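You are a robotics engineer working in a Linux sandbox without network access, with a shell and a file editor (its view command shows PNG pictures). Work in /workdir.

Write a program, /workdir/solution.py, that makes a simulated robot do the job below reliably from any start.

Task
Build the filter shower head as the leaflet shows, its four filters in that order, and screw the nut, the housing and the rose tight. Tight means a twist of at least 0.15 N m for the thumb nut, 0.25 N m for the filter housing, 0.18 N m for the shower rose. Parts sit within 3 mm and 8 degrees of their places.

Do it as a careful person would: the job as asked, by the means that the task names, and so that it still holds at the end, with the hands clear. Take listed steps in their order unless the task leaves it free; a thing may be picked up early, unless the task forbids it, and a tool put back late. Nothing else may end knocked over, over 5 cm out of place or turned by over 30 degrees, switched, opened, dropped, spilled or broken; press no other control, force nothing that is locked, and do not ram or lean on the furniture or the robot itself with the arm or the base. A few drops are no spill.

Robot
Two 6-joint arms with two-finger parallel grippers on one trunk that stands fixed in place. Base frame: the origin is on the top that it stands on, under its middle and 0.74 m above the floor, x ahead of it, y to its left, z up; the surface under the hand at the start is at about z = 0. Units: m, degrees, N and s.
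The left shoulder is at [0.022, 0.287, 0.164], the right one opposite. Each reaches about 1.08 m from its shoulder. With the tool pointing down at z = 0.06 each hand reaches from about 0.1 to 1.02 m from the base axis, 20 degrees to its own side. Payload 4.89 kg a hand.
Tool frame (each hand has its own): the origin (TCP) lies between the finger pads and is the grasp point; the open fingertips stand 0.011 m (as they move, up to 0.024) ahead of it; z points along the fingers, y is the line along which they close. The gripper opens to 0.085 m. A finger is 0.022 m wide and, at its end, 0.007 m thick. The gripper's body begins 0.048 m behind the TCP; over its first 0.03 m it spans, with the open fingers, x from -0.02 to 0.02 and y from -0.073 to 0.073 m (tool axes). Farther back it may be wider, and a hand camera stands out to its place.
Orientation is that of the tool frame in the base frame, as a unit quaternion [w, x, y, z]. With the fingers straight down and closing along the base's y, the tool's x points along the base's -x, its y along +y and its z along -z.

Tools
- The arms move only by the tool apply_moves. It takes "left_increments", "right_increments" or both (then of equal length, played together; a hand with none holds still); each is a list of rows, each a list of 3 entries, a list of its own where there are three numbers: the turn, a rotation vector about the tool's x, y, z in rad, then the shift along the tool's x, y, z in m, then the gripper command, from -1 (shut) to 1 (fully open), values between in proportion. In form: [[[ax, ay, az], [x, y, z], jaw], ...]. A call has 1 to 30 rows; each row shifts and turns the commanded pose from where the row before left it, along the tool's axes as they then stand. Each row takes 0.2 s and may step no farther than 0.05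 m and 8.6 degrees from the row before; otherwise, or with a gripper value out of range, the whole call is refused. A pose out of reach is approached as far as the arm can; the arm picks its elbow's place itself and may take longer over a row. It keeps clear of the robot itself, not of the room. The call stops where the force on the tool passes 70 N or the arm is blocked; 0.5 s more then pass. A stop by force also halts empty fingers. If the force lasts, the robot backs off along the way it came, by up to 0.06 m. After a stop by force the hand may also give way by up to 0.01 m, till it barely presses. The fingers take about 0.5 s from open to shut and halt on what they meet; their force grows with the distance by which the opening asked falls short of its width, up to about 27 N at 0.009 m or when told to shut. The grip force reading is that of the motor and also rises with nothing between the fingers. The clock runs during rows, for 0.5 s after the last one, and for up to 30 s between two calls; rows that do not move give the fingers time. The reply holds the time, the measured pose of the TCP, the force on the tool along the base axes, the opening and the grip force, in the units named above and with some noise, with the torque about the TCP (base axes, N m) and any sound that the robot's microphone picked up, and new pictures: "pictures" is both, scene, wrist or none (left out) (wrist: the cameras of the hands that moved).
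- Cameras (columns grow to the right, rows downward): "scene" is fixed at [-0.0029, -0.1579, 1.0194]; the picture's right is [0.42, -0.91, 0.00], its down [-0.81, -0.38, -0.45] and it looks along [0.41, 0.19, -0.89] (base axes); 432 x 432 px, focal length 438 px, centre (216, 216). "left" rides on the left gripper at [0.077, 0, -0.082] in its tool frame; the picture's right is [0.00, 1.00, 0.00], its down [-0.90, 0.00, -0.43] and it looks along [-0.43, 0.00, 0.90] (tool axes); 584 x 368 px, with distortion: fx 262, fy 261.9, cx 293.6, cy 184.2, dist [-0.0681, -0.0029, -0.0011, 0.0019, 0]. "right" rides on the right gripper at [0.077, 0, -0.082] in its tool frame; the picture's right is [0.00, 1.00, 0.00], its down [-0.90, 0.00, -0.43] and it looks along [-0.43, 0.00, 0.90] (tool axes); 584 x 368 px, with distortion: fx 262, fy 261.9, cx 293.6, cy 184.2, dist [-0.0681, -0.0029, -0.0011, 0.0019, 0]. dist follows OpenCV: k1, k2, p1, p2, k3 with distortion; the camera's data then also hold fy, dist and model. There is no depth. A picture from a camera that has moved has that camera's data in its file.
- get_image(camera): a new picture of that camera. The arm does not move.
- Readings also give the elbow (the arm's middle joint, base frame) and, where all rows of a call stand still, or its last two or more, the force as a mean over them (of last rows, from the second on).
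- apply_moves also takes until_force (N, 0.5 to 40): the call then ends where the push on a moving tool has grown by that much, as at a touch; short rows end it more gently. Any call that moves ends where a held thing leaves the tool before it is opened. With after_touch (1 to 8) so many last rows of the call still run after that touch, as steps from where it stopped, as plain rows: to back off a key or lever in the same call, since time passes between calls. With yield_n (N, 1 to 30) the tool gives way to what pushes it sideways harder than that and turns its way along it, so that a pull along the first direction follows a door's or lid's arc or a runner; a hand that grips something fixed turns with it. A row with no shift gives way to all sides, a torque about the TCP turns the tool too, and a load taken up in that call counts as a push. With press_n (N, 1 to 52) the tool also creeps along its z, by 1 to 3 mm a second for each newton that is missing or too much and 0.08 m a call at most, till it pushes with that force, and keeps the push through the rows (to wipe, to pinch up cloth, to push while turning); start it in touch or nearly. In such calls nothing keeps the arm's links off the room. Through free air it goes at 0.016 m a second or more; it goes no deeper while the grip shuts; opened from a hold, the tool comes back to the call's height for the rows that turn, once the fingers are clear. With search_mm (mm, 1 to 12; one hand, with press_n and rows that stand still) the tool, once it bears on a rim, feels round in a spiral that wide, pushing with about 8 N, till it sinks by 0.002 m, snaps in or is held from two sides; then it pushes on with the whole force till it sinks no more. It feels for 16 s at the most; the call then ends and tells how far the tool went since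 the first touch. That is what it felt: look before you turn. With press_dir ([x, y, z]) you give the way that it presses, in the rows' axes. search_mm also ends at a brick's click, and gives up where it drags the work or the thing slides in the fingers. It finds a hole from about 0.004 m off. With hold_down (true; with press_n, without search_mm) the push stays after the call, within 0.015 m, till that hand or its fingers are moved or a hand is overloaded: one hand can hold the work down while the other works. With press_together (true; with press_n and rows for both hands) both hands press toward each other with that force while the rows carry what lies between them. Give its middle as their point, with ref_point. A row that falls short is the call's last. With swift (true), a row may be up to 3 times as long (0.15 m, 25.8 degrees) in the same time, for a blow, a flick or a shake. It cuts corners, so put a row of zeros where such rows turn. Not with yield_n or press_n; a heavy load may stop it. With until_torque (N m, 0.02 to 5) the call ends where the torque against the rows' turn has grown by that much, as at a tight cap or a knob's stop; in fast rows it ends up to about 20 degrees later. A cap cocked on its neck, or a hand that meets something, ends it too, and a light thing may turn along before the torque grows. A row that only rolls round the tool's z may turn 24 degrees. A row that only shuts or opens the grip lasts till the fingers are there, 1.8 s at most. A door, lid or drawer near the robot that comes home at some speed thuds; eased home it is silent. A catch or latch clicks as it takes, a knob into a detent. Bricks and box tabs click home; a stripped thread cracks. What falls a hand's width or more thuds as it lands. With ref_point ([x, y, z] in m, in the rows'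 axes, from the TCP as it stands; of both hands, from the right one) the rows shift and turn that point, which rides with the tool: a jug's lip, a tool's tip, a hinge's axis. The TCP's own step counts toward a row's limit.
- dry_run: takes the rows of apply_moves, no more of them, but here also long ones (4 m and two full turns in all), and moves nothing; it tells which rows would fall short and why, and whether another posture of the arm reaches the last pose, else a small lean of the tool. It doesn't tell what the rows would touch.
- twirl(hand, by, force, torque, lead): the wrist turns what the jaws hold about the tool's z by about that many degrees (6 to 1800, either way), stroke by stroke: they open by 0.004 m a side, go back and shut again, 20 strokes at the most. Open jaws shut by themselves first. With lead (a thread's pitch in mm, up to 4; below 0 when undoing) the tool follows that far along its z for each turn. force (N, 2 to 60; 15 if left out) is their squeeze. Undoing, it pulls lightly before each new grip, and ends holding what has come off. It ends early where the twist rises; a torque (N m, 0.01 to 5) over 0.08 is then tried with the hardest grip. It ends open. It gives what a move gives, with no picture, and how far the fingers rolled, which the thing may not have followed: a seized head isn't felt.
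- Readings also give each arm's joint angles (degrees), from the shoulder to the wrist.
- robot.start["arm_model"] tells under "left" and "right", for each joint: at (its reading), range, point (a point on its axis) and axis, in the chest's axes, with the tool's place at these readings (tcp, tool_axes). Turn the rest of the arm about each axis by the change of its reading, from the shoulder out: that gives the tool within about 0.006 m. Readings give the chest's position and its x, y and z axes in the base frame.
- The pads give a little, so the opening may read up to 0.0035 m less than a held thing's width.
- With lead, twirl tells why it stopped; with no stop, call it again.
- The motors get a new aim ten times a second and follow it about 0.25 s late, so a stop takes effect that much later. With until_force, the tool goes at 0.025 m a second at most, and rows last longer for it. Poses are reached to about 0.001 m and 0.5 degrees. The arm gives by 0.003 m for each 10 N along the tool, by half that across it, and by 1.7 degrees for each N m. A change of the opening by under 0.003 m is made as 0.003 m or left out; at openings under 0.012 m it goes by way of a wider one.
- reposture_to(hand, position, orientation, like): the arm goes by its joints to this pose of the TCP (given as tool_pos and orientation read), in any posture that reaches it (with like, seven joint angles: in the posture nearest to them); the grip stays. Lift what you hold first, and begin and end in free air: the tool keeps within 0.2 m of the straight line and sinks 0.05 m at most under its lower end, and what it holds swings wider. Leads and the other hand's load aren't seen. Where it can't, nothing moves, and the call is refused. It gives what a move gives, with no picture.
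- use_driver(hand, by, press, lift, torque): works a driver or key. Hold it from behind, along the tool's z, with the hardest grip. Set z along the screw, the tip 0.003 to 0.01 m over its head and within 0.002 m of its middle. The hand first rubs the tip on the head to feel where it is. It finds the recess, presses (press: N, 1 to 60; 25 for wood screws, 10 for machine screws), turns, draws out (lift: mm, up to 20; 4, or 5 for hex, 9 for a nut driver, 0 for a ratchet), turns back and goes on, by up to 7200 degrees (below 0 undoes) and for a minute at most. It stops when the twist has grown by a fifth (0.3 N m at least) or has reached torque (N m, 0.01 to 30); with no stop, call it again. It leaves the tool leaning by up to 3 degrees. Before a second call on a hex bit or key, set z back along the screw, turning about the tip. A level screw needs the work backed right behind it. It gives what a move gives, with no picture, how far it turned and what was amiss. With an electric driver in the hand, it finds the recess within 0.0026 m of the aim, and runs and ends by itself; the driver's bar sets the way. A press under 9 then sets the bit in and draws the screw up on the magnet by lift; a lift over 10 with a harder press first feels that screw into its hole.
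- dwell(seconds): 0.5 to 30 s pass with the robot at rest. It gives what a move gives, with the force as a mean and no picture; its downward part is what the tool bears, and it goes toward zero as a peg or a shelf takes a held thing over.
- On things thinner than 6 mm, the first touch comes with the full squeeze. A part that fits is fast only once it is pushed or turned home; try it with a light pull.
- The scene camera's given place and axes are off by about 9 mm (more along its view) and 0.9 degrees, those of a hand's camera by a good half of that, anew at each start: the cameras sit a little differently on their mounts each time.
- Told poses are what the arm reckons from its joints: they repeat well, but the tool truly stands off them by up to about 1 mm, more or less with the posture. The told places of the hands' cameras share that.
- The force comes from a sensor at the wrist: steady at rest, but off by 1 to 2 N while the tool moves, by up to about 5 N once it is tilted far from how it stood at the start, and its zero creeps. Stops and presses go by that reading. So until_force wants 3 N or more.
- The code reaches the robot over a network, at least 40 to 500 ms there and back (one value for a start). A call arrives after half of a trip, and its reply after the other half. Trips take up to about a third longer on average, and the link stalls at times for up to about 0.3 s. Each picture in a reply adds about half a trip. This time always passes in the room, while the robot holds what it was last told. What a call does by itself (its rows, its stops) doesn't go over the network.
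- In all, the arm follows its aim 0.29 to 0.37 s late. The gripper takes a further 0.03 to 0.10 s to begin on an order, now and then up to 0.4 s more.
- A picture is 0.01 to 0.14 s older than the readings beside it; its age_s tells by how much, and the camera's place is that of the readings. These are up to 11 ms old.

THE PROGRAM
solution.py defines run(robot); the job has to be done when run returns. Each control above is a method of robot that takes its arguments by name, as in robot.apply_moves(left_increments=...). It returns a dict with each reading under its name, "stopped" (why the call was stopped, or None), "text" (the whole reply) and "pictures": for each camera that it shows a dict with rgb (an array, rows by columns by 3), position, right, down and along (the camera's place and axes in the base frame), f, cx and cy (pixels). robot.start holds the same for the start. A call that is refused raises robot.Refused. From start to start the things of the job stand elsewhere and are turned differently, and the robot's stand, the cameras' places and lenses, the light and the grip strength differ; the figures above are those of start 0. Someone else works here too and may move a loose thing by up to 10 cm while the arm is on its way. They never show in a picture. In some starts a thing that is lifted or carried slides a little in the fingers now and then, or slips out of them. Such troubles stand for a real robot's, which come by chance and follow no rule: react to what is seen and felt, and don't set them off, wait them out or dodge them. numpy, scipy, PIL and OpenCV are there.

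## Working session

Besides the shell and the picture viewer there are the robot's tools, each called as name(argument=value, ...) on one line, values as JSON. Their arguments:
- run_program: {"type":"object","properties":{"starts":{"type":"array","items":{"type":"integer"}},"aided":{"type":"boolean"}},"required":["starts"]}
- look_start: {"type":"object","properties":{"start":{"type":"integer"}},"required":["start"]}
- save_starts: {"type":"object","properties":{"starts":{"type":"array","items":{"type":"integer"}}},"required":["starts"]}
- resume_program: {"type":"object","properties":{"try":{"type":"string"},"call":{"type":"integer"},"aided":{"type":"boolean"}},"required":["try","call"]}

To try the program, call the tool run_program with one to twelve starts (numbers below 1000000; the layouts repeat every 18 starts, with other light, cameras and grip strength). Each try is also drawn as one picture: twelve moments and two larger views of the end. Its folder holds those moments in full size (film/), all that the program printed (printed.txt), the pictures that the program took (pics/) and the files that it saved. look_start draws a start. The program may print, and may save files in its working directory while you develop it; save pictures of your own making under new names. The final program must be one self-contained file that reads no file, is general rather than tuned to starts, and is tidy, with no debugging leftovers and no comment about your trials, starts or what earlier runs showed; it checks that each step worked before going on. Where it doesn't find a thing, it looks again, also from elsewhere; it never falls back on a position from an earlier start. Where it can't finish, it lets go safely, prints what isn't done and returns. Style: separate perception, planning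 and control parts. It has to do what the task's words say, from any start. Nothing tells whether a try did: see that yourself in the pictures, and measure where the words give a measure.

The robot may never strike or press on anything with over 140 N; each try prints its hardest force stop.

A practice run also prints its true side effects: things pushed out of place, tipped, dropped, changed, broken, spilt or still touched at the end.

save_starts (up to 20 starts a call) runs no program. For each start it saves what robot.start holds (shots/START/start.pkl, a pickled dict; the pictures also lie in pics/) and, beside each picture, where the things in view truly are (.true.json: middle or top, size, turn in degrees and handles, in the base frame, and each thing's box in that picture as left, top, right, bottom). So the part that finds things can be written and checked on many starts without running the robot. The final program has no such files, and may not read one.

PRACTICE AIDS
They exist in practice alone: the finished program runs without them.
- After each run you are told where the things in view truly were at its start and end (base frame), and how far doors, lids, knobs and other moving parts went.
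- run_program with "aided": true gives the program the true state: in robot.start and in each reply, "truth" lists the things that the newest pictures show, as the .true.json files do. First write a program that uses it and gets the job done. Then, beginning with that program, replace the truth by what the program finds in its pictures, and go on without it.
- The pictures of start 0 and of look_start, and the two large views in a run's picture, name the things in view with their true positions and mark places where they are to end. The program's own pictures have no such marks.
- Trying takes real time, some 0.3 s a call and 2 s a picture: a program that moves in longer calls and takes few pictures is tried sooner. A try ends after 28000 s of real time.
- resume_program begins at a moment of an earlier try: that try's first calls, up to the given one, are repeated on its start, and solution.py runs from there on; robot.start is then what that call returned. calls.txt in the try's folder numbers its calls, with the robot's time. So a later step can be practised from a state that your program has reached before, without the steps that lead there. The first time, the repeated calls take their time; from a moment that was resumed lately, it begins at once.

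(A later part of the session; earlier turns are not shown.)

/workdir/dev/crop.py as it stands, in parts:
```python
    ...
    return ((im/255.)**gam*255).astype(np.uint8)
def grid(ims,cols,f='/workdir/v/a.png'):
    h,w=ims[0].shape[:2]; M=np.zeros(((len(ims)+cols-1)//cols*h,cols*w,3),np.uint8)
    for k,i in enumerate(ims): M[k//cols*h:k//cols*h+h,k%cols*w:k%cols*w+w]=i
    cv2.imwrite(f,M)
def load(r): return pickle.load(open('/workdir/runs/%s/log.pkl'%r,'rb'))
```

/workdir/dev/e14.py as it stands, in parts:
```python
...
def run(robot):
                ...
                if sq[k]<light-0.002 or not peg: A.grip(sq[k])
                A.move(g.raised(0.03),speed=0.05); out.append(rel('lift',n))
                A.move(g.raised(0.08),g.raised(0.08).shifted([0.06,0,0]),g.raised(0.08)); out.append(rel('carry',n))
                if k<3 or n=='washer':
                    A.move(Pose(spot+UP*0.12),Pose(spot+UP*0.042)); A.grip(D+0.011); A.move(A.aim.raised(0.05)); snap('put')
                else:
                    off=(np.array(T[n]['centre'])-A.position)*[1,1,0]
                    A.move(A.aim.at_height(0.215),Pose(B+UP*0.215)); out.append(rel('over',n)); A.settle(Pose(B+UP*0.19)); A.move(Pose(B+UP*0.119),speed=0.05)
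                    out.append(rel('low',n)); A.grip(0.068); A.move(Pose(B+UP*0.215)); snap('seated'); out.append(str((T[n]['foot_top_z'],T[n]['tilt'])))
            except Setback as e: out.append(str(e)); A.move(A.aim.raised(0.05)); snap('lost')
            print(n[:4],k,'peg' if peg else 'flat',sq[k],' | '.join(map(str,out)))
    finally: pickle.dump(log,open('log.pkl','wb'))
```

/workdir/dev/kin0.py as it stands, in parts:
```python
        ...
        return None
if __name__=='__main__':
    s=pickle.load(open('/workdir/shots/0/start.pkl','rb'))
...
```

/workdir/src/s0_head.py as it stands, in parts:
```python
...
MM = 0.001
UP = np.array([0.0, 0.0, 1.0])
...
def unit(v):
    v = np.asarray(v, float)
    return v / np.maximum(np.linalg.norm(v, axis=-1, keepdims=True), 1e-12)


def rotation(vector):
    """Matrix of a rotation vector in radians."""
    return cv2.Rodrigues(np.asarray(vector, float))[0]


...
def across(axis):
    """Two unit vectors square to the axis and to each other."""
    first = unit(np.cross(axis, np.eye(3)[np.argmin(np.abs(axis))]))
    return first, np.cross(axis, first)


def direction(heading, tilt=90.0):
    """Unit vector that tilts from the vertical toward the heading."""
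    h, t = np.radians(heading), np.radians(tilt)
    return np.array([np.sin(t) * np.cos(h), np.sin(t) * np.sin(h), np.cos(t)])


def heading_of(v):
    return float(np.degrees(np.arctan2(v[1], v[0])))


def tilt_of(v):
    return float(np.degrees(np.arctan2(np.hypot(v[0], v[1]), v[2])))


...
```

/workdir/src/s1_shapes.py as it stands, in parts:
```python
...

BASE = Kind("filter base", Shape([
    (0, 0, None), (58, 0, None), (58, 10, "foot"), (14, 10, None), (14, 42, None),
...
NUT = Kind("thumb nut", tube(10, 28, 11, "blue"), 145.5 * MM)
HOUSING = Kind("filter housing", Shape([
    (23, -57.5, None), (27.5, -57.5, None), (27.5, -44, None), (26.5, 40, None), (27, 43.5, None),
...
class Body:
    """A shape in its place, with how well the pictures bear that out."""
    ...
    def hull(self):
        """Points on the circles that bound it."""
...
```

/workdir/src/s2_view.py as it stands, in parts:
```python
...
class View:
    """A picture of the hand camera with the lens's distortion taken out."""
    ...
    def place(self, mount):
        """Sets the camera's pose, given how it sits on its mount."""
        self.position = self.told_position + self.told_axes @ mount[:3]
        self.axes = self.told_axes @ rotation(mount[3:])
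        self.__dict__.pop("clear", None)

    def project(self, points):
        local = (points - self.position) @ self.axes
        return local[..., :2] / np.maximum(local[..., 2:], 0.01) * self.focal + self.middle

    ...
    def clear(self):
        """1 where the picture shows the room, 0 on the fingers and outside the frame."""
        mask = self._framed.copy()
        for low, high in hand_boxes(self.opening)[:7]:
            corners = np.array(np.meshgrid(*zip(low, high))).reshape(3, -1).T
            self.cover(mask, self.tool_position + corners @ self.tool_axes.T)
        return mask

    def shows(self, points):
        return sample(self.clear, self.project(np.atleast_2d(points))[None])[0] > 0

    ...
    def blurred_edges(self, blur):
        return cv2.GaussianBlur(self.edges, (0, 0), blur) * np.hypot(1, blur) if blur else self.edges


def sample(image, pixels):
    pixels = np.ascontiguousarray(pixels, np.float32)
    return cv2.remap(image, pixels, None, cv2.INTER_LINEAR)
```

```bash
cd /workdir; cat > src/s2_match.py <<'E'


def evidence(view, shape, positions, axes, blur, alike):
    """How well a picture bears out each of many poses of a shape.

    Returns rows of: agreement of the edges, share of them in view, agreement of the surfaces'
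    colours, share of them in view. Poses that are alike share one sight of the shape.
    """
    to_eye = view.position - positions
    distances = np.linalg.norm(to_eye, axis=1)
    rises = (to_eye * axes).sum(axis=1)
    facing = unit(to_eye - axes * rises[:, None] + 1e-9)
    frames = (np.stack([facing, np.cross(axes, facing), axes], axis=1) @ view.axes).astype(np.float32)
    origins = (-to_eye @ view.axes).astype(np.float32)[:, None]
    step = 5 if alike else 12
    tilts = np.round(np.degrees(np.arccos(np.clip(rises / distances, -1, 1))) / step).astype(int)
    ranges = np.clip(np.round(np.log2(distances) * 2), -7, 0).astype(int)
    sights = np.full(len(tilts), tilts[0] * 8 - ranges[0]) if alike else tilts * 8 - ranges
    thin = slice(None, None, 1 if blur < 1 else 2 if alike else 3)
    result = np.zeros((4, len(positions)))

    def flatten(points, chosen):
        local = points @ frames[chosen] + origins[chosen]
        flat = local[..., :2] / np.maximum(local[..., 2:], 0.01)
        pixels = flat * view.focal + view.middle.astype(np.float32)
        return flat, pixels, sample(view.clear, pixels)

    for sight in np.unique(sights):
        edges, tangents, patches = shape.sight(sight // 8 * step, 2.0 ** -(sight % 8 / 2))
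        chosen = np.flatnonzero(sights == sight)
        flat, pixels, seen = flatten(edges[thin], chosen)
        way = tangents[thin] @ frames[chosen]
        x, y = (way[..., i] - flat[..., i] * way[..., 2] for i in (0, 1))
        found = sample(view.blurred_edges(blur), pixels)
        along = (found[..., 0] * (y * y - x * x) - found[..., 1] * 2 * x * y) / (x * x + y * y + 1e-9)
        result[:2, chosen] = (along * seen).mean(axis=1), seen.mean(axis=1)
        count = sum(len(points[thin]) for points in patches.values())
        for surface, points in patches.items():
            _, pixels, seen = flatten(points[thin], chosen)
            result[2, chosen] += (sample(view.likeness(surface), pixels) * seen).sum(axis=1) / count
            result[3, chosen] += seen.sum(axis=1) / count
    return result


def matches(views, shape, positions, axes, blur=0.0, alike=True):
    """A figure from 0 to about 1 for each pose, over all the views."""
    edges, edges_seen, colours, colours_seen = sum(
        evidence(view, shape, positions, axes, blur, alike) for view in views)
    colour = (colours + 0.02) / (colours_seen + 0.04)
    return edges / np.maximum(edges_seen, 0.6) * (0.25 + 0.75 * colour)


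def fit(views, body, reach=4 * MM, lift=0.0, tilt=0.0, blurs=(2, 1.4, 1, 0.7, 0, 0, 0, 0)):
    """Shifts, lifts and tilts a body by about so much, to where it best suits the views."""
    views = [view for view in views if view.shows(body.hull()).mean() > 0.25]
    if not views:
        return replace(body, match=0.0)
    scales = np.r_[np.broadcast_to(reach, 2), lift, np.radians(tilt), np.radians(tilt)]
    free = np.flatnonzero(scales)
    sideways = np.array(across(body.axis))
    dice = np.random.default_rng(0)
    mean, spread = np.zeros(len(free)), np.eye(len(free))

    def poses(draws):
        changes = np.zeros((len(draws), 5))
        changes[:, free] = draws * scales[free]
        return body.position + changes[:, :3], unit(body.axis + changes[:, 3:] @ sideways)

    for blur in blurs:
        draws = np.vstack([mean, dice.multivariate_normal(mean, spread, 40 * len(free))])
        scores = matches(views, body.shape, *poses(draws), blur) - 0.002 * (draws ** 2).sum(axis=1)
        best = draws[np.argsort(-scores)[:len(draws) // 8]]
        spread = 0.15 * spread + 0.85 * (best - mean).T @ (best - mean) / len(best)
        mean = best.mean(axis=0)
    positions, axes = poses(mean[None])
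    return Body(body.shape, positions[0], axes[0], float(matches(views, body.shape, positions, axes)[0]))
E
cat > dev/pv.py <<'E'
# dev harness for perception
import pickle,glob,time,sys
for f in sorted(glob.glob('/workdir/src/s[012]_*.py'),key=lambda f:['head','shapes','view','match','scene'].index(f.split('_')[-1][:-3])): exec(compile(open(f).read(),f,'exec'))
np.set_printoptions(precision=2,suppress=True,linewidth=170)
RUNS=[r.split('/')[-1] for r in sorted(glob.glob('/workdir/runs/02[01]*'))]
KINDS={k.name:k for k in LEAFLET_ORDER+(BASE,)}
def load(r): return pickle.load(open('/workdir/runs/%s/log.pkl'%r,'rb'))
def mkview(e,cam): return View(e['P'],e['p'],e['R'],e['w'],cam)
def draw(view,bodies,r=None,out=300,c=None):
    c=bodies[0].position if c is None else c; r=r or bodies[0].shape.size*1.3
    u=view.project(c); s=r*view.focal/np.linalg.norm(c-view.position)*1.1; k=out/(2*s)
    M=np.array([[k,0,out/2-k*u[0]],[0,k,out/2-k*u[1]]]); im=view.rgb*(0.6+0.4*view.clear[...,None])
    im=cv2.warpAffine(((im[:,:,::-1]/255)**0.8*255).astype(np.uint8),M,(out,out),flags=cv2.INTER_CUBIC)
    for b in bodies:
        e=view.position-b.position; d=np.linalg.norm(e); f=unit(e-b.axis*(e@b.axis)+1e-9); F=np.array([f,np.cross(b.axis,f),b.axis])
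        E,_,Pp=b.shape.sight(round(np.degrees(np.arccos(e@b.axis/d))),round(d,2))
        for p in view.project(E@F+b.position)@M[:,:2].T+M[:,2]: cv2.circle(im,(int(p[0]*16),int(p[1]*16)),14,(0,0,255),-1,cv2.LINE_AA,4)
    return im
def label(im,s): cv2.putText(im,s,(3,12),0,0.42,(0,255,255),1); return im
def grid(ims,cols,f='/workdir/v/a.png'):
    h,w=ims[0].shape[:2]; M=np.zeros(((len(ims)+cols-1)//cols*h,cols*w,3),np.uint8)
    for k,i in enumerate(ims): M[k//cols*h:k//cols*h+h,k%cols*w:k%cols*w+w]=i
    cv2.imwrite(f,M)
def true_body(t):
    k=KINDS[t['name']]; c=np.array(t['centre'])
    if k is BASE: c[2]=0.012
    if k is NUT and t['tilt']==0: c[2]=t['foot_top_z'][0]+0.0055
    return Body(k.shape,c)
E
cat > dev/t1.py <<'E'
exec(open('/workdir/dev/pv.py').read())
class Cam: mount=np.zeros(6)
View.likeness=lambda s,n: np.ones(s.rgb.shape[:2],np.float32)
out={}
for r in RUNS:
    l=load(r); cam=Cam(); V=[mkview(e,cam) for e in l if e['tag'] in('survey','cal')]; T={}
    for e in l[:3]: T.update(e['truth'])
    B=[true_body(t) for n,t in T.items() if n in KINDS and t['tilt']==0 and n not in('filter base',)]
    t0=time.time(); sc=1
    for it,reach in enumerate((6,2,1)):
        obs=[]
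        for v in V:
            for i,b in enumerate(B):
                if v.shows(b.hull()).all():
                    f=fit([v],b,reach*MM); top=UP*b.shape.top
                    if f.match>0.3: obs.append((v,i,v.project(f.position+top)))
        def res(x):
            for v in V: v.place(x[:6]); v.focal=262*(1+x[6])
            X=[b.position+UP*b.shape.top+np.r_[x[7+2*i:9+2*i],0] for i,b in enumerate(B)]
            return np.concatenate([v.project(X[i])-u for v,i,u in obs]+[x[:3]/0.005*0.3,x[3:6]/0.01*0.3,x[6:7]/0.01*0.3])
        x0=np.r_[cam.mount,sc-1,np.zeros(2*len(B))]; s=least_squares(res,x0,loss='cauchy',f_scale=[2,0.7,0.4][it],x_scale=1e-3); res(s.x)
        cam.mount=s.x[:6]; sc=1+s.x[6]; B=[replace(b,position=b.position+np.r_[s.x[7+2*i:9+2*i],0]) for i,b in enumerate(B)]
    T0=[true_body(t) for n,t in T.items() if n in KINDS and t['tilt']==0 and n not in('filter base',)]
    err=np.array([(b.position-t.position)[:2] for b,t in zip(B,T0)])*1000
    print(r[-3:],len(obs),'med %.2f'%np.median(np.abs(s.fun)),cam.mount[:3]*1000,np.degrees(cam.mount[3:]),'f %.4f'%sc,'err',err.mean(0),err.std(0),'%.1fs'%(time.time()-t0))
    out[r]=(cam.mount,sc)
pickle.dump(out,open('/workdir/dev/cal.pkl','wb'))
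E
python3 dev/t1.py
```

```text
111 55 med 0.13 [ 7.2   1.05 -5.46] [-0.12 -0.18  0.19] f 0.9987 err [0.15 0.9 ] [0.7  0.76] 2.1s
109 61 med 0.16 [1.55 0.29 1.38] [-0.01 -0.18  0.06] f 0.9952 err [ 0.48 -2.92] [0.31 0.75] 2.1s
110 60 med 0.17 [1.24 3.62 2.81] [-0.1  -0.27 -0.31] f 1.0003 err [-1.11 -0.33] [0.24 1.16] 2.2s
112 61 med 0.16 [-3.08  6.43  7.65] [-0.44  0.04 -0.11] f 0.9874 err [2.77 1.53] [0.38 1.  ] 2.2s
116 46 med 0.11 [ 1.04  3.91 -8.36] [-0.02 -0.16  0.16] f 1.0004 err [-0.02 -1.31] [0.3  0.78] 1.7s
117 54 med 0.15 [ 1.94 -0.63  4.53] [-0.11  0.14 -0.23] f 0.9967 err [-0.54 -1.1 ] [0.8  1.02] 2.0s
121 55 med 0.15 [-0.98  0.99 -9.9 ] [-0.04  0.33 -0.09] f 0.9938 err [-0.97  0.23] [0.22 0.42] 1.9s
125 51 med 0.13 [-0.62 -0.48 -3.79] [-0.12  0.16 -0.4 ] f 1.0030 err [-1.32 -1.63] [0.71 0.73] 1.8s
```

```bash
cd /workdir; cat > dev/t2.py <<'E'
exec(open('/workdir/dev/pv.py').read())
class Cam: mount=np.zeros(6)
View.likeness=lambda s,n: np.ones(s.rgb.shape[:2],np.float32)
cal=pickle.load(open('/workdir/dev/cal.pkl','rb')); OB={}
for r in RUNS:
    l=load(r); cam=Cam(); cam.mount=cal[r][0]; E=[e for e in l if e['tag'] in('survey','cal') or e['tag'].startswith('close:')]; obs=[]
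    for j,e in enumerate(E):
        v=mkview(e,cam); v.focal=262*cal[r][1]
        for n,t in e['truth'].items():
            if n in KINDS and t['tilt']==0 and n not in('filter base','thumb nut'):
                b=true_body(t)
                if v.shows(b.hull()).all():
                    f=fit([v],b,3*MM); f=fit([v],f,0.7*MM,blurs=(0,0,0,0)); top=UP*b.shape.top
                    if f.match>0.35: obs.append((j,e['tag'],n,b.position+top,v.project(f.position+top),v.told_position,v.told_axes,f.match))
    OB[r]=obs
pickle.dump(OB,open('/workdir/dev/obs.pkl','wb'))
E
python3 dev/t2.py
cat > dev/t3.py <<'E'
exec(open('/workdir/dev/pv.py').read())
OB=pickle.load(open('/workdir/dev/obs.pkl','rb'))
def solve(obs,extra,free):
    keys=sorted({(o[2],tuple(o[3])) for o in obs}); idx=np.array([keys.index((o[2],tuple(o[3]))) for o in obs])
    X=np.array([o[3] for o in obs]); U=np.array([o[4] for o in obs]); P=np.array([o[5] for o in obs]); A=np.array([o[6] for o in obs])
    def res(x):
        e=x[6:12]*extra; d=x[12:].reshape(-1,2)
        L=(np.einsum('ni,nij->nj',X+np.c_[d[idx]*free,np.full(len(X),e[4])]-P,A)-x[:3])@rotation(x[3:6]); n=L[:,:2]/L[:,2:]
        u=n*(1+e[3]*(n**2).sum(1,keepdims=True))*262*(1+e[0]+np.array([0,e[5]]))+[330,205]+e[1:3]*262
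        return np.r_[(u-U).ravel(),x[6:]*1]
    s=least_squares(res,np.zeros(12+2*len(keys)),loss='cauchy',f_scale=0.5,x_scale=1e-3)
    return s.x,s.fun[:2*len(X)].reshape(-1,2)
if __name__=='__main__':
  for r,obs in OB.items():
    for extra in ([0,0,0,0,0,0],[1,0,0,0,0,0],[1,1,1,0,0,0],[1,1,1,1,1,1]):
        x,R=solve(obs,np.array(extra),1); d=x[12:].reshape(-1,2)*1000
        print(r[-3:],len(obs),'med %.3f'%np.median(np.abs(R)),x[:3]*1000,np.degrees(x[3:6]),x[6:12]*extra*[100,262,262,100,1000,100],d.mean(0),d.std(0))
E
python3 dev/t3.py
```

```text
111 99 med 0.221 [ 7.12  0.29 -5.55] [-0.23 -0.18  0.17] [-0.  0.  0. -0. -0. -0.] [-0.28  1.12] [0.1  0.26]
111 99 med 0.238 [ 7.02  0.3  -4.96] [-0.23 -0.16  0.17] [-0.26 -0.    0.    0.    0.    0.  ] [-0.27  1.1 ] [0.09 0.22]
111 99 med 0.205 [ 6.88  0.24 -4.88] [-0.17 -0.2   0.17] [-0.27 -0.36 -0.3   0.   -0.    0.  ] [-0.26  1.09] [0.09 0.22]
111 99 med 0.186 [ 6.86  0.42 -5.08] [-0.18 -0.2   0.18] [-0.24 -0.39 -0.15  0.01  0.14 -0.09] [-0.25  1.08] [0.09 0.22]
109 102 med 0.276 [ 0.64 -0.31  0.1 ] [-0.09 -0.03  0.09] [ 0. -0.  0.  0.  0.  0.] [ 0.46 -2.36] [0.28 0.22]
109 102 med 0.279 [ 0.71 -0.51  1.43] [-0.13 -0.06  0.08] [-0.54  0.   -0.   -0.    0.    0.  ] [ 0.45 -2.33] [0.29 0.2 ]
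109 102 med 0.271 [ 0.13 -0.77  2.13] [ 0.09 -0.12  0.08] [-0.78 -0.91 -1.35 -0.    0.    0.  ] [ 0.53 -2.4 ] [0.24 0.19]
109 102 med 0.258 [ 0.08 -0.46  1.84] [ 0.1  -0.13  0.08] [-0.77 -0.95 -1.29 -0.04  0.43 -0.03] [ 0.57 -2.43] [0.23 0.2 ]
110 112 med 0.202 [1.01 3.51 2.18] [-0.15 -0.23 -0.32] [ 0.  0. -0.  0. -0. -0.] [-0.99  0.35] [0.19 0.23]
110 112 med 0.206 [0.96 3.42 2.79] [-0.17 -0.23 -0.32] [-0.26  0.   -0.   -0.   -0.   -0.  ] [-1.    0.35] [0.18 0.25]
110 112 med 0.214 [0.91 3.16 3.09] [-0.03 -0.25 -0.33] [-0.35 -0.22 -0.96 -0.    0.    0.  ] [-1.02  0.35] [0.18 0.3 ]
110 112 med 0.208 [0.86 2.38 4.02] [-0.05 -0.24 -0.32] [-0.29 -0.18 -1.15  0.11 -1.34 -0.05] [-1.08  0.38] [0.18 0.27]
112 110 med 0.273 [-2.76  6.15  4.  ] [-0.48 -0.02 -0.16] [-0. -0. -0.  0.  0. -0.] [2.67 0.92] [0.19 0.31]
112 110 med 0.248 [-2.81  6.31  5.58] [-0.46 -0.02 -0.17] [-0.67 -0.   -0.    0.    0.    0.  ] [2.76 0.94] [0.15 0.28]
112 110 med 0.247 [-2.98  6.14  5.66] [-0.37 -0.06 -0.17] [-0.67 -0.45 -0.62  0.    0.    0.  ] [2.75 0.94] [0.16 0.27]
112 110 med 0.248 [-3.02  5.77  6.  ] [-0.36 -0.06 -0.17] [-0.57 -0.47 -0.83 -0.02 -0.52 -0.1 ] [2.72 0.94] [0.18 0.26]
116 82 med 0.176 [ 0.68  3.72 -8.39] [-0.05 -0.12  0.14] [-0. -0. -0.  0.  0.  0.] [ 0.07 -1.15] [0.2  0.42]
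116 82 med 0.186 [ 0.68  3.67 -7.82] [-0.06 -0.12  0.14] [-0.24 -0.   -0.   -0.   -0.   -0.  ] [ 0.07 -1.11] [0.18 0.36]
116 82 med 0.176 [ 0.28  3.48 -7.59] [ 0.1  -0.19  0.13] [-0.25 -0.79 -0.93  0.   -0.   -0.  ] [ 0.04 -1.19] [0.18 0.4 ]
116 82 med 0.177 [ 0.25  3.1  -7.11] [ 0.09 -0.19  0.14] [-0.23 -0.81 -1.1   0.01 -0.56 -0.07] [ 0.   -1.16] [0.18 0.38]
117 95 med 0.258 [ 1.57 -0.95  3.36] [-0.16  0.19 -0.23] [ 0.  0.  0. -0.  0. -0.] [-0.58 -1.05] [0.16 0.35]
117 95 med 0.280 [ 1.58 -0.98  3.87] [-0.16  0.19 -0.24] [-0.22 -0.   -0.   -0.   -0.   -0.  ] [-0.58 -1.04] [0.16 0.32]
117 95 med 0.259 [ 1.39 -1.42  4.31] [ 0.11  0.06 -0.25] [-0.34 -0.88 -1.8  -0.    0.   -0.  ] [-0.59 -1.06] [0.14 0.35]
117 95 med 0.272 [ 1.39 -1.25  4.  ] [ 0.07  0.05 -0.25] [-0.11 -0.91 -1.55 -0.3   0.21 -0.04] [-0.57 -1.07] [0.15 0.39]
121 97 med 0.214 [ -1.37   1.23 -11.52] [ 0.01  0.38 -0.1 ] [ 0. -0. -0.  0.  0.  0.] [-0.92  0.24] [0.37 0.12]
121 97 med 0.204 [ -1.27   1.09 -10.76] [-0.02  0.36 -0.1 ] [-0.33  0.   -0.    0.    0.   -0.  ] [-0.93  0.24] [0.35 0.13]
121 97 med 0.203 [ -1.34   0.97 -10.68] [ 0.04  0.35 -0.11] [-0.35 -0.17 -0.42 -0.   -0.   -0.  ] [-0.94  0.24] [0.34 0.13]
121 97 med 0.192 [ -1.33   0.68 -10.33] [ 0.04  0.34 -0.1 ] [-0.32 -0.19 -0.56 -0.03 -0.4  -0.  ] [-0.96  0.25] [0.33 0.13]
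125 94 med 0.254 [-0.4  -0.74 -3.19] [-0.18  0.14 -0.37] [ 0. -0.  0.  0.  0. -0.] [-1.22 -1.04] [0.32 0.26]
125 94 med 0.255 [-0.44 -0.77 -2.75] [-0.18  0.15 -0.37] [-0.17  0.    0.    0.   -0.   -0.  ] [-1.22 -1.04] [0.32 0.24]
125 94 med 0.252 [-0.86 -1.12 -1.78] [ 0.07  0.07 -0.38] [-0.44 -0.83 -1.57 -0.   -0.   -0.  ] [-1.22 -1.04] [0.35 0.23]
125 94 med 0.235 [-0.82 -1.7  -1.04] [ 0.08  0.06 -0.37] [-0.42 -0.85 -1.88  0.01 -0.9   0.05] [-1.26 -1.03] [0.37 0.21]
```

```bash
cd /workdir; python3 - <<'E'
exec(open('/workdir/dev/pv.py').read())
for r in RUNS:
    l=load(r); o=[]
    for e in l:
        if e['tag'].startswith(('hand:','over:')):
            t=e['truth'].get(e['tag'][5:])
            if t and abs(t['centre'][2]-e['p'][2])<0.025 and 'ring' not in t['name']:
                y=e['R'][:,1]; o.append('%d:%.1f'%(heading_of(y),(np.array(t['centre'])-e['p'])@y*1000))
    print(r[-3:],*o)
E
```

```text
111 -101:0.1 89:-0.0 89:-0.1 89:-0.4 89:-0.2 89:-0.3 90:0.3 90:-0.2 90:-0.5 90:0.1
109 -60:0.0 90:0.1 90:0.1 90:0.9 89:0.8 89:0.5 89:0.4 89:0.9 178:-0.2 90:0.2
110 -78:-0.4 89:0.1 89:0.4 89:0.3 -179:-1.0 89:0.3 89:-0.1 89:0.0 89:0.2 89:0.3
112 -62:-0.4 89:-0.8 -31:-0.9 89:-0.8 89:-0.2 89:0.0 89:-0.3 89:-0.2 89:0.2
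116 -96:-0.5 90:0.3 90:0.5 90:0.3 90:0.4 90:-0.1 90:-0.3 89:-0.3 89:0.6 89:0.5
117 90:-0.2 90:0.2 -166:-0.6 89:-0.0 89:-0.2 89:0.5 89:0.1 89:0.4
121 -94:0.9 90:-0.7 -63:0.5 89:-1.1 178:0.4 89:-0.3 89:-0.1 90:-0.4 89:-0.4 89:-0.2
125 -38:0.6 89:0.2 89:0.2 89:-0.4 177:-0.2 89:-0.2 89:-0.4 89:-0.4 89:0.1 89:0.1
```

```bash
cd /workdir; cat > dev/t3.py <<'E'
exec(open('/workdir/dev/pv.py').read())
OB=pickle.load(open('/workdir/dev/obs.pkl','rb'))
def solve(obs,extra,free):
    keys=sorted({(o[2],tuple(o[3])) for o in obs}); idx=np.array([keys.index((o[2],tuple(o[3]))) for o in obs])
    X=np.array([o[3] for o in obs]); U=np.array([o[4] for o in obs]); P=np.array([o[5] for o in obs]); A=np.array([o[6] for o in obs])
    TCP=P+A@np.array([0,0.077*0.9025+0.082*-0.4307,0.077*0.4307+0.082*0.9025])
    def res(x):
        e=x[6:12]*extra; d=x[12:].reshape(-1,2)
        W=(X+np.c_[d[idx]*free,np.full(len(X),e[4])]-TCP)@rotation([e[1],e[2],e[3]])+TCP
        L=(np.einsum('ni,nij->nj',W-P,A)-x[:3])@rotation(x[3:6]); n=L[:,:2]/L[:,2:]
        u=n*262*(1+e[0])+[330,205]
        return np.r_[(u-U).ravel(),x[6:]*1]
    s=least_squares(res,np.zeros(12+2*len(keys)),loss='cauchy',f_scale=0.5,x_scale=1e-3)
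    return s.x,s.fun[:2*len(X)].reshape(-1,2)
for r,obs in OB.items():
    for extra,sel in (([0,1,1,0,0,0],obs),([1,1,1,1,1,0],obs),([0,1,1,0,0,0],[o for o in obs if o[0]<10])):
        x,R=solve(sel,np.array(extra),1); d=x[12:].reshape(-1,2)*1000
        print(r[-3:],len(sel),'med %.3f'%np.median(np.abs(R)),x[:3]*1000,np.degrees(x[3:6]),x[6:11]*extra[:5]*[100,57.3,57.3,57.3,1000],d.mean(0),d.std(0))
E
python3 dev/t3.py
```

```text
111 99 med 0.217 [ 7.22  0.09 -5.58] [-0.27 -0.2   0.16] [ 0.    0.02  0.09 -0.   -0.  ] [-0.51  1.19] [0.09 0.24]
111 99 med 0.218 [ 7.04  0.14 -5.33] [-0.27 -0.14  0.03] [-0.18  0.01  0.1  -0.14  0.19] [-0.51  1.15] [0.09 0.2 ]
111 50 med 0.152 [ 7.36  0.88 -5.78] [-0.15 -0.21  0.17] [-0.    0.    0.23  0.   -0.  ] [-1.    1.17] [0.38 1.04]
109 102 med 0.248 [ 1.49 -0.37  0.2 ] [-0.1  -0.19  0.04] [-0.    0.22  0.01 -0.    0.  ] [ 0.48 -1.51] [0.21 0.15]
109 102 med 0.226 [1.58 0.16 0.5 ] [-0.06 -0.18 -0.14] [-0.46  0.23 -0.01 -0.19  0.96] [ 0.62 -1.38] [0.21 0.13]
109 56 med 0.219 [ 2.1   0.62 -0.09] [ 0.05 -0.27  0.05] [-0.    0.28 -0.07  0.   -0.  ] [ 0.87 -1.13] [0.33 0.44]
110 112 med 0.188 [1.14 3.73 2.28] [-0.1  -0.25 -0.36] [ 0.    0.13 -0.16 -0.   -0.  ] [-0.55  0.84] [0.17 0.21]
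110 112 med 0.183 [1.14 3.2  3.36] [-0.12 -0.26 -0.32] [-0.06  0.13 -0.19  0.02 -1.09] [-0.53  0.82] [0.16 0.19]
110 53 med 0.204 [1.81 4.54 2.7 ] [ 0.07 -0.37 -0.33] [-0.    0.27 -0.28 -0.    0.  ] [-0.04  1.19] [0.18 0.79]
112 110 med 0.230 [-3.05  5.63  3.86] [-0.59  0.02 -0.15] [ 0.   -0.05  0.18  0.   -0.  ] [2.1  0.71] [0.18 0.28]
112 110 med 0.246 [-3.24  5.41  5.83] [-0.59  0.05 -0.17] [-0.6  -0.1   0.14 -0.04 -0.55] [2.23 0.54] [0.16 0.28]
112 53 med 0.175 [-3.31  6.05  3.99] [-0.54  0.08 -0.14] [ 0.    0.01  0.37  0.   -0.  ] [1.35 1.59] [0.49 1.07]
116 82 med 0.188 [ 1.06  3.78 -8.35] [-0.04 -0.18  0.13] [-0.    0.11  0.   -0.    0.  ] [ 0.08 -0.65] [0.19 0.29]
116 82 med 0.181 [ 1.06  3.59 -7.75] [-0.06 -0.18  0.16] [-0.14  0.1  -0.01  0.03 -0.31] [ 0.1  -0.66] [0.17 0.28]
116 43 med 0.127 [ 1.62  3.74 -8.16] [-0.05 -0.25  0.14] [-0.    0.11  0.07  0.   -0.  ] [-0.26 -0.73] [0.29 0.82]
117 95 med 0.254 [ 2.05 -0.3   3.3 ] [-0.04  0.11 -0.27] [-0.    0.09 -0.2   0.    0.  ] [ 0.07 -0.69] [0.12 0.37]
117 95 med 0.277 [2.15 0.   4.49] [ 0.    0.08 -0.17] [-0.61  0.1  -0.25  0.1   0.38] [ 0.21 -0.65] [0.13 0.33]
117 45 med 0.172 [ 2.36 -1.18  3.5 ] [-0.2   0.08 -0.23] [0.   0.07 0.13 0.   0.  ] [-0.95 -0.63] [0.75 1.07]
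121 97 med 0.216 [ -1.36   1.17 -11.54] [-0.01  0.38 -0.1 ] [ 0.    0.    0.02  0.   -0.  ] [-0.98  0.25] [0.37 0.11]
121 97 med 0.206 [ -1.38   0.91 -10.44] [-0.04  0.38 -0.09] [-0.36 -0.03  0.    0.01 -0.32] [-0.94  0.13] [0.34 0.14]
121 48 med 0.168 [ -0.79   1.09 -11.54] [-0.03  0.31 -0.1 ] [-0.    0.04  0.18 -0.    0.  ] [-1.65  0.44] [0.28 0.44]
125 94 med 0.223 [ 0.22 -0.58 -2.94] [-0.14  0.04 -0.38] [-0.    0.19  0.   -0.   -0.  ] [-1.16 -0.33] [0.37 0.27]
125 94 med 0.215 [ 0.18 -0.66 -2.79] [-0.14  0.05 -0.42] [-0.    0.18  0.   -0.05 -0.16] [-1.16 -0.36] [0.36 0.26]
125 44 med 0.149 [ 0.15 -0.41 -2.89] [-0.11  0.05 -0.41] [ 0.    0.13  0.04 -0.    0.  ] [-1.36 -0.88] [0.59 0.69]
```

```bash
cd /workdir; cat > dev/t4.py <<'E'
exec(open('/workdir/dev/pv.py').read())
class Cam: mount=np.zeros(6)
View.likeness=lambda s,n: np.ones(s.rgb.shape[:2],np.float32)
cal=pickle.load(open('/workdir/dev/cal.pkl','rb'))
def scan(v,b,rs,hs):
    e1,e2=across(b.axis); a=np.linspace(0,2*np.pi,60,False)[:,None]; sp=np.cos(a)*e1+np.sin(a)*e2; tg=np.cross(b.axis,sp)
    X=b.position+hs[:,None,None,None]*b.axis+rs[None,:,None,None]*sp; X=X.reshape(-1,60,3)
    u=v.project(X); t=v.project(X+tg*1e-4)-u; x,y=t[...,0],t[...,1]; f=sample(v.edges,u); s=sample(v.clear,u)
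    return (((f[...,0]*(y*y-x*x)-f[...,1]*2*x*y)/(x*x+y*y))*s).mean(1).reshape(len(hs),len(rs))
acc={}
for r in RUNS:
    l=load(r); cam=Cam(); cam.mount=cal[r][0]
    V=[mkview(e,cam) for e in l if e['tag'] in('cal',)]
    for v in V: v.focal=262*cal[r][1]
    b=fit(V,true_body(l[1]['truth']['filter base']),3*MM)
    acc.setdefault('base',[]).extend(scan(v,b,np.arange(0,62,0.25)*MM,np.arange(160,-4,-0.5)*MM) for v in V)
    for n in KINDS:
        E=[e for e in l if e['tag']=='close:'+n]
        if not E or n not in E[0]['truth'] or (E[0]['truth'][n]['tilt'] and n!='filter housing'): continue
        V=[mkview(e,cam) for e in E]; t=E[0]['truth'][n]; b=true_body(t)
        for v in V: v.focal=262*cal[r][1]
        if n=='filter housing':
            b=max((fit(V,replace(b,axis=direction(h)),3*MM,0,8) for h in range(0,360,15)),key=lambda f:f.match); print(r,t['yaw'],heading_of(b.axis),tilt_of(b.axis),(b.position-t['centre'])*1000,b.match)
        else: b=fit(V,b,3*MM)
        acc.setdefault(n,[]).extend(scan(v,b,np.arange(0,32,0.25)*MM,np.arange(62,-62,-0.5)*MM) for v in V)
from scipy.ndimage import maximum_filter
for n,a in acc.items():
    m=np.mean(a,0); h0=160 if n=='base' else 62
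    pk=np.argwhere((m==maximum_filter(m,(9,5)))&(m>0.2)); pk=sorted(pk,key=lambda p:-m[tuple(p)])[:12]
    print(n,' '.join('(%.2f,%.1f):%.2f'%(p[1]*.25,h0-p[0]*.5,m[tuple(p)]) for p in pk if p[1]>8))
E
python3 dev/t4.py
```

```text
Traceback (most recent call last):
  File "/workdir/dev/t4.py", line 16, in <module>
    acc.setdefault('base',[]).extend(scan(v,b,np.arange(0,62,0.25)*MM,np.arange(160,-4,-0.5)*MM) for v in V)
    ~~~~~~~~~~~~~~~~~~~~~~~~~~~~~~~~^^^^^^^^^^^^^^^^^^^^^^^^^^^^^^^^^^^^^^^^^^^^^^^^^^^^^^^^^^^^^^^^^^^^^^^^
  File "/workdir/dev/t4.py", line 16, in <genexpr>
    acc.setdefault('base',[]).extend(scan(v,b,np.arange(0,62,0.25)*MM,np.arange(160,-4,-0.5)*MM) for v in V)
                                     ~~~~^^^^^^^^^^^^^^^^^^^^^^^^^^^^^^^^^^^^^^^^^^^^^^^^^^^^^^^
  File "/workdir/dev/t4.py", line 8, in scan
    u=v.project(X); t=v.project(X+tg*1e-4)-u; x,y=t[...,0],t[...,1]; f=sample(v.edges,u); s=sample(v.clear,u)
                                                                       ~~~~~~^^^^^^^^^^^
  File "/workdir/src/s2_view.py", line 79, in sample
    return cv2.remap(image, pixels, None, cv2.INTER_LINEAR)
           ~~~~~~~~~^^^^^^^^^^^^^^^^^^^^^^^^^^^^^^^^^^^^^^^
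cv2.error: OpenCV(4.12.0) /io/opencv/modules/imgproc/src/imgwarp.cpp:1713: error: (-215:Assertion failed) dst.cols < SHRT_MAX && dst.rows < SHRT_MAX && src.cols < SHRT_MAX && src.rows < SHRT_MAX in function 'remap'
```

```bash
cd /workdir; python3 - <<'E'
s=open('src/s2_view.py').read()
s=s.replace('''    pixels = np.ascontiguousarray(pixels, np.float32)
    return cv2.remap(image, pixels, None, cv2.INTER_LINEAR)
''','''    """An image's values at rows of pixels; 0 outside."""
    pixels = np.ascontiguousarray(pixels, np.float32)
    return np.concatenate([cv2.remap(image, pixels[first:first + 30000], None, cv2.INTER_LINEAR)
                           for first in range(0, len(pixels), 30000)])
''')
open('src/s2_view.py','w').write(s)
E
time python3 dev/t4.py
```

```text
020_start111 -153.0 155.85316388616954 89.6532846069229 [-0.46  1.64  0.  ] 0.27687535621225834
021_start110 -152.0 -147.35801910892465 90.54832692348492 [-0.66  0.5   0.  ] 0.2149625401943922
021_start112 47.0 37.40102260285875 89.53302964477263 [1.79 0.92 0.  ] 0.20579969510436058
021_start116 -178.0 107.87393846207583 90.35423162067917 [-0.12 -1.61  0.  ] 0.20907600410282612
021_start117 2.0 -87.86523543390751 90.65839670094257 [-0.97 -1.39  0.  ] 0.21033491007983685
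021_start121 -175.0 -104.99359659090959 87.2261156058206 [-0.09 -0.06  0.  ] 0.19145897589623928
021_start125 158.0 164.3670872244601 91.06139636625828 [-0.53 -0.73  0.  ] 0.2854335680603981
base (58.50,14.0):0.62 (29.00,55.5):0.59 (21.75,69.5):0.53 (22.75,63.5):0.51 (4.25,153.0):0.47 (4.50,68.0):0.27 (57.75,2.5):0.25 (25.75,38.0):0.25 (26.75,80.5):0.23 (26.00,75.0):0.23 (24.50,44.5):0.23 (25.25,85.5):0.21
sealing ring (22.25,1.5):0.83 (28.75,0.5):0.78 (21.50,12.5):0.51 (26.25,15.0):0.32 (29.00,-37.0):0.30 (22.25,34.0):0.27
strainer (5.75,3.5):0.88 (19.75,4.0):0.84 (4.00,24.0):0.23 (5.00,-22.0):0.22
fleece filter (20.00,8.0):0.88 (5.50,8.0):0.87 (23.50,-6.0):0.26 (25.00,-1.5):0.22 (19.25,-20.5):0.21
zinc filter (5.25,8.0):0.84 (20.25,8.5):0.81 (18.00,8.0):0.62 (8.00,8.5):0.37
carbon filter (18.25,7.5):0.86 (5.25,7.5):0.84 (7.50,8.0):0.77 (20.50,8.0):0.66 (20.25,-1.5):0.47 (4.25,-1.0):0.40 (17.25,-12.5):0.28 (16.50,-16.0):0.27 (5.75,-5.0):0.24 (22.75,-10.5):0.24 (2.25,13.5):0.21
ceramic filter (5.25,7.5):0.87 (20.25,8.0):0.82 (18.25,7.5):0.80 (7.75,8.0):0.65 (20.25,-1.5):0.50 (4.25,-1.0):0.38 (17.50,-12.0):0.28 (22.75,-10.0):0.25 (2.50,13.5):0.23 (25.25,-1.0):0.22 (15.25,27.0):0.22
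thumb nut (5.00,4.5):0.81 (13.75,5.5):0.72 (18.25,-4.5):0.25 (6.50,-14.5):0.20 (5.25,-18.0):0.20
filter housing (25.00,40.0):0.28 (27.00,-57.5):0.26 (2.50,45.5):0.25 (24.75,-57.5):0.24 (26.75,43.0):0.21 (20.50,44.0):0.20
washer (16.00,1.5):0.87 (9.50,1.0):0.84 (15.25,-11.0):0.39 (10.50,12.0):0.34 (12.50,-12.5):0.33 (14.25,-20.5):0.33 (11.75,19.0):0.26
shower rose (29.00,16.5):0.56 (27.00,20.5):0.51 (29.00,7.0):0.35
real	0m55.401s
user	0m48.954s
sys	0m9.387s
```

```bash
cd /workdir; cat > dev/t5.py <<'E'
exec(open('/workdir/dev/pv.py').read())
class Cam: mount=np.zeros(6)
View.likeness=lambda s,n: np.ones(s.rgb.shape[:2],np.float32)
cal=pickle.load(open('/workdir/dev/cal.pkl','rb')); ims=[]
for r in RUNS[:7]:
    l=load(r); cam=Cam(); cam.mount=cal[r][0]; n='filter housing'
    E=[e for e in l if e['tag']=='close:'+n]
    if not E: continue
    V=[mkview(e,cam) for e in E]; t=E[0]['truth'][n]; b=true_body(t)
    b=max((fit(V,replace(b,axis=direction(h)),3*MM,0,8) for h in range(0,360,15)),key=lambda f:f.match)
    v=V[1]; e=v.position-b.position; f=unit(e-b.axis*(e@b.axis)); s=np.cross(b.axis,f)
    U,W=np.meshgrid(np.arange(-36,36,0.2),np.arange(72,-72,-0.2))
    im=sample(v.rgb,v.project(b.position+U[...,None]*MM*s+W[...,None]*MM*b.axis)); im=((im[:,:,::-1]/255)**0.7*255).astype(np.uint8).copy()
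    for h in range(-70,71,10): y=int((72-h)*5); cv2.line(im,(0,y),(10,y),(0,255,255)); cv2.putText(im,str(h),(12,y+4),0,0.4,(0,255,255))
    for x in range(-30,31,10): cv2.line(im,((36+x)*5,0),((36+x)*5,10),(0,255,255))
    ims.append(label(im,'    %.0f %.0f'%(e@b.axis*1000,e@f*1000)))
grid(ims[:6],6)
E
python3 dev/t5.py
```

```text
(no output)
```

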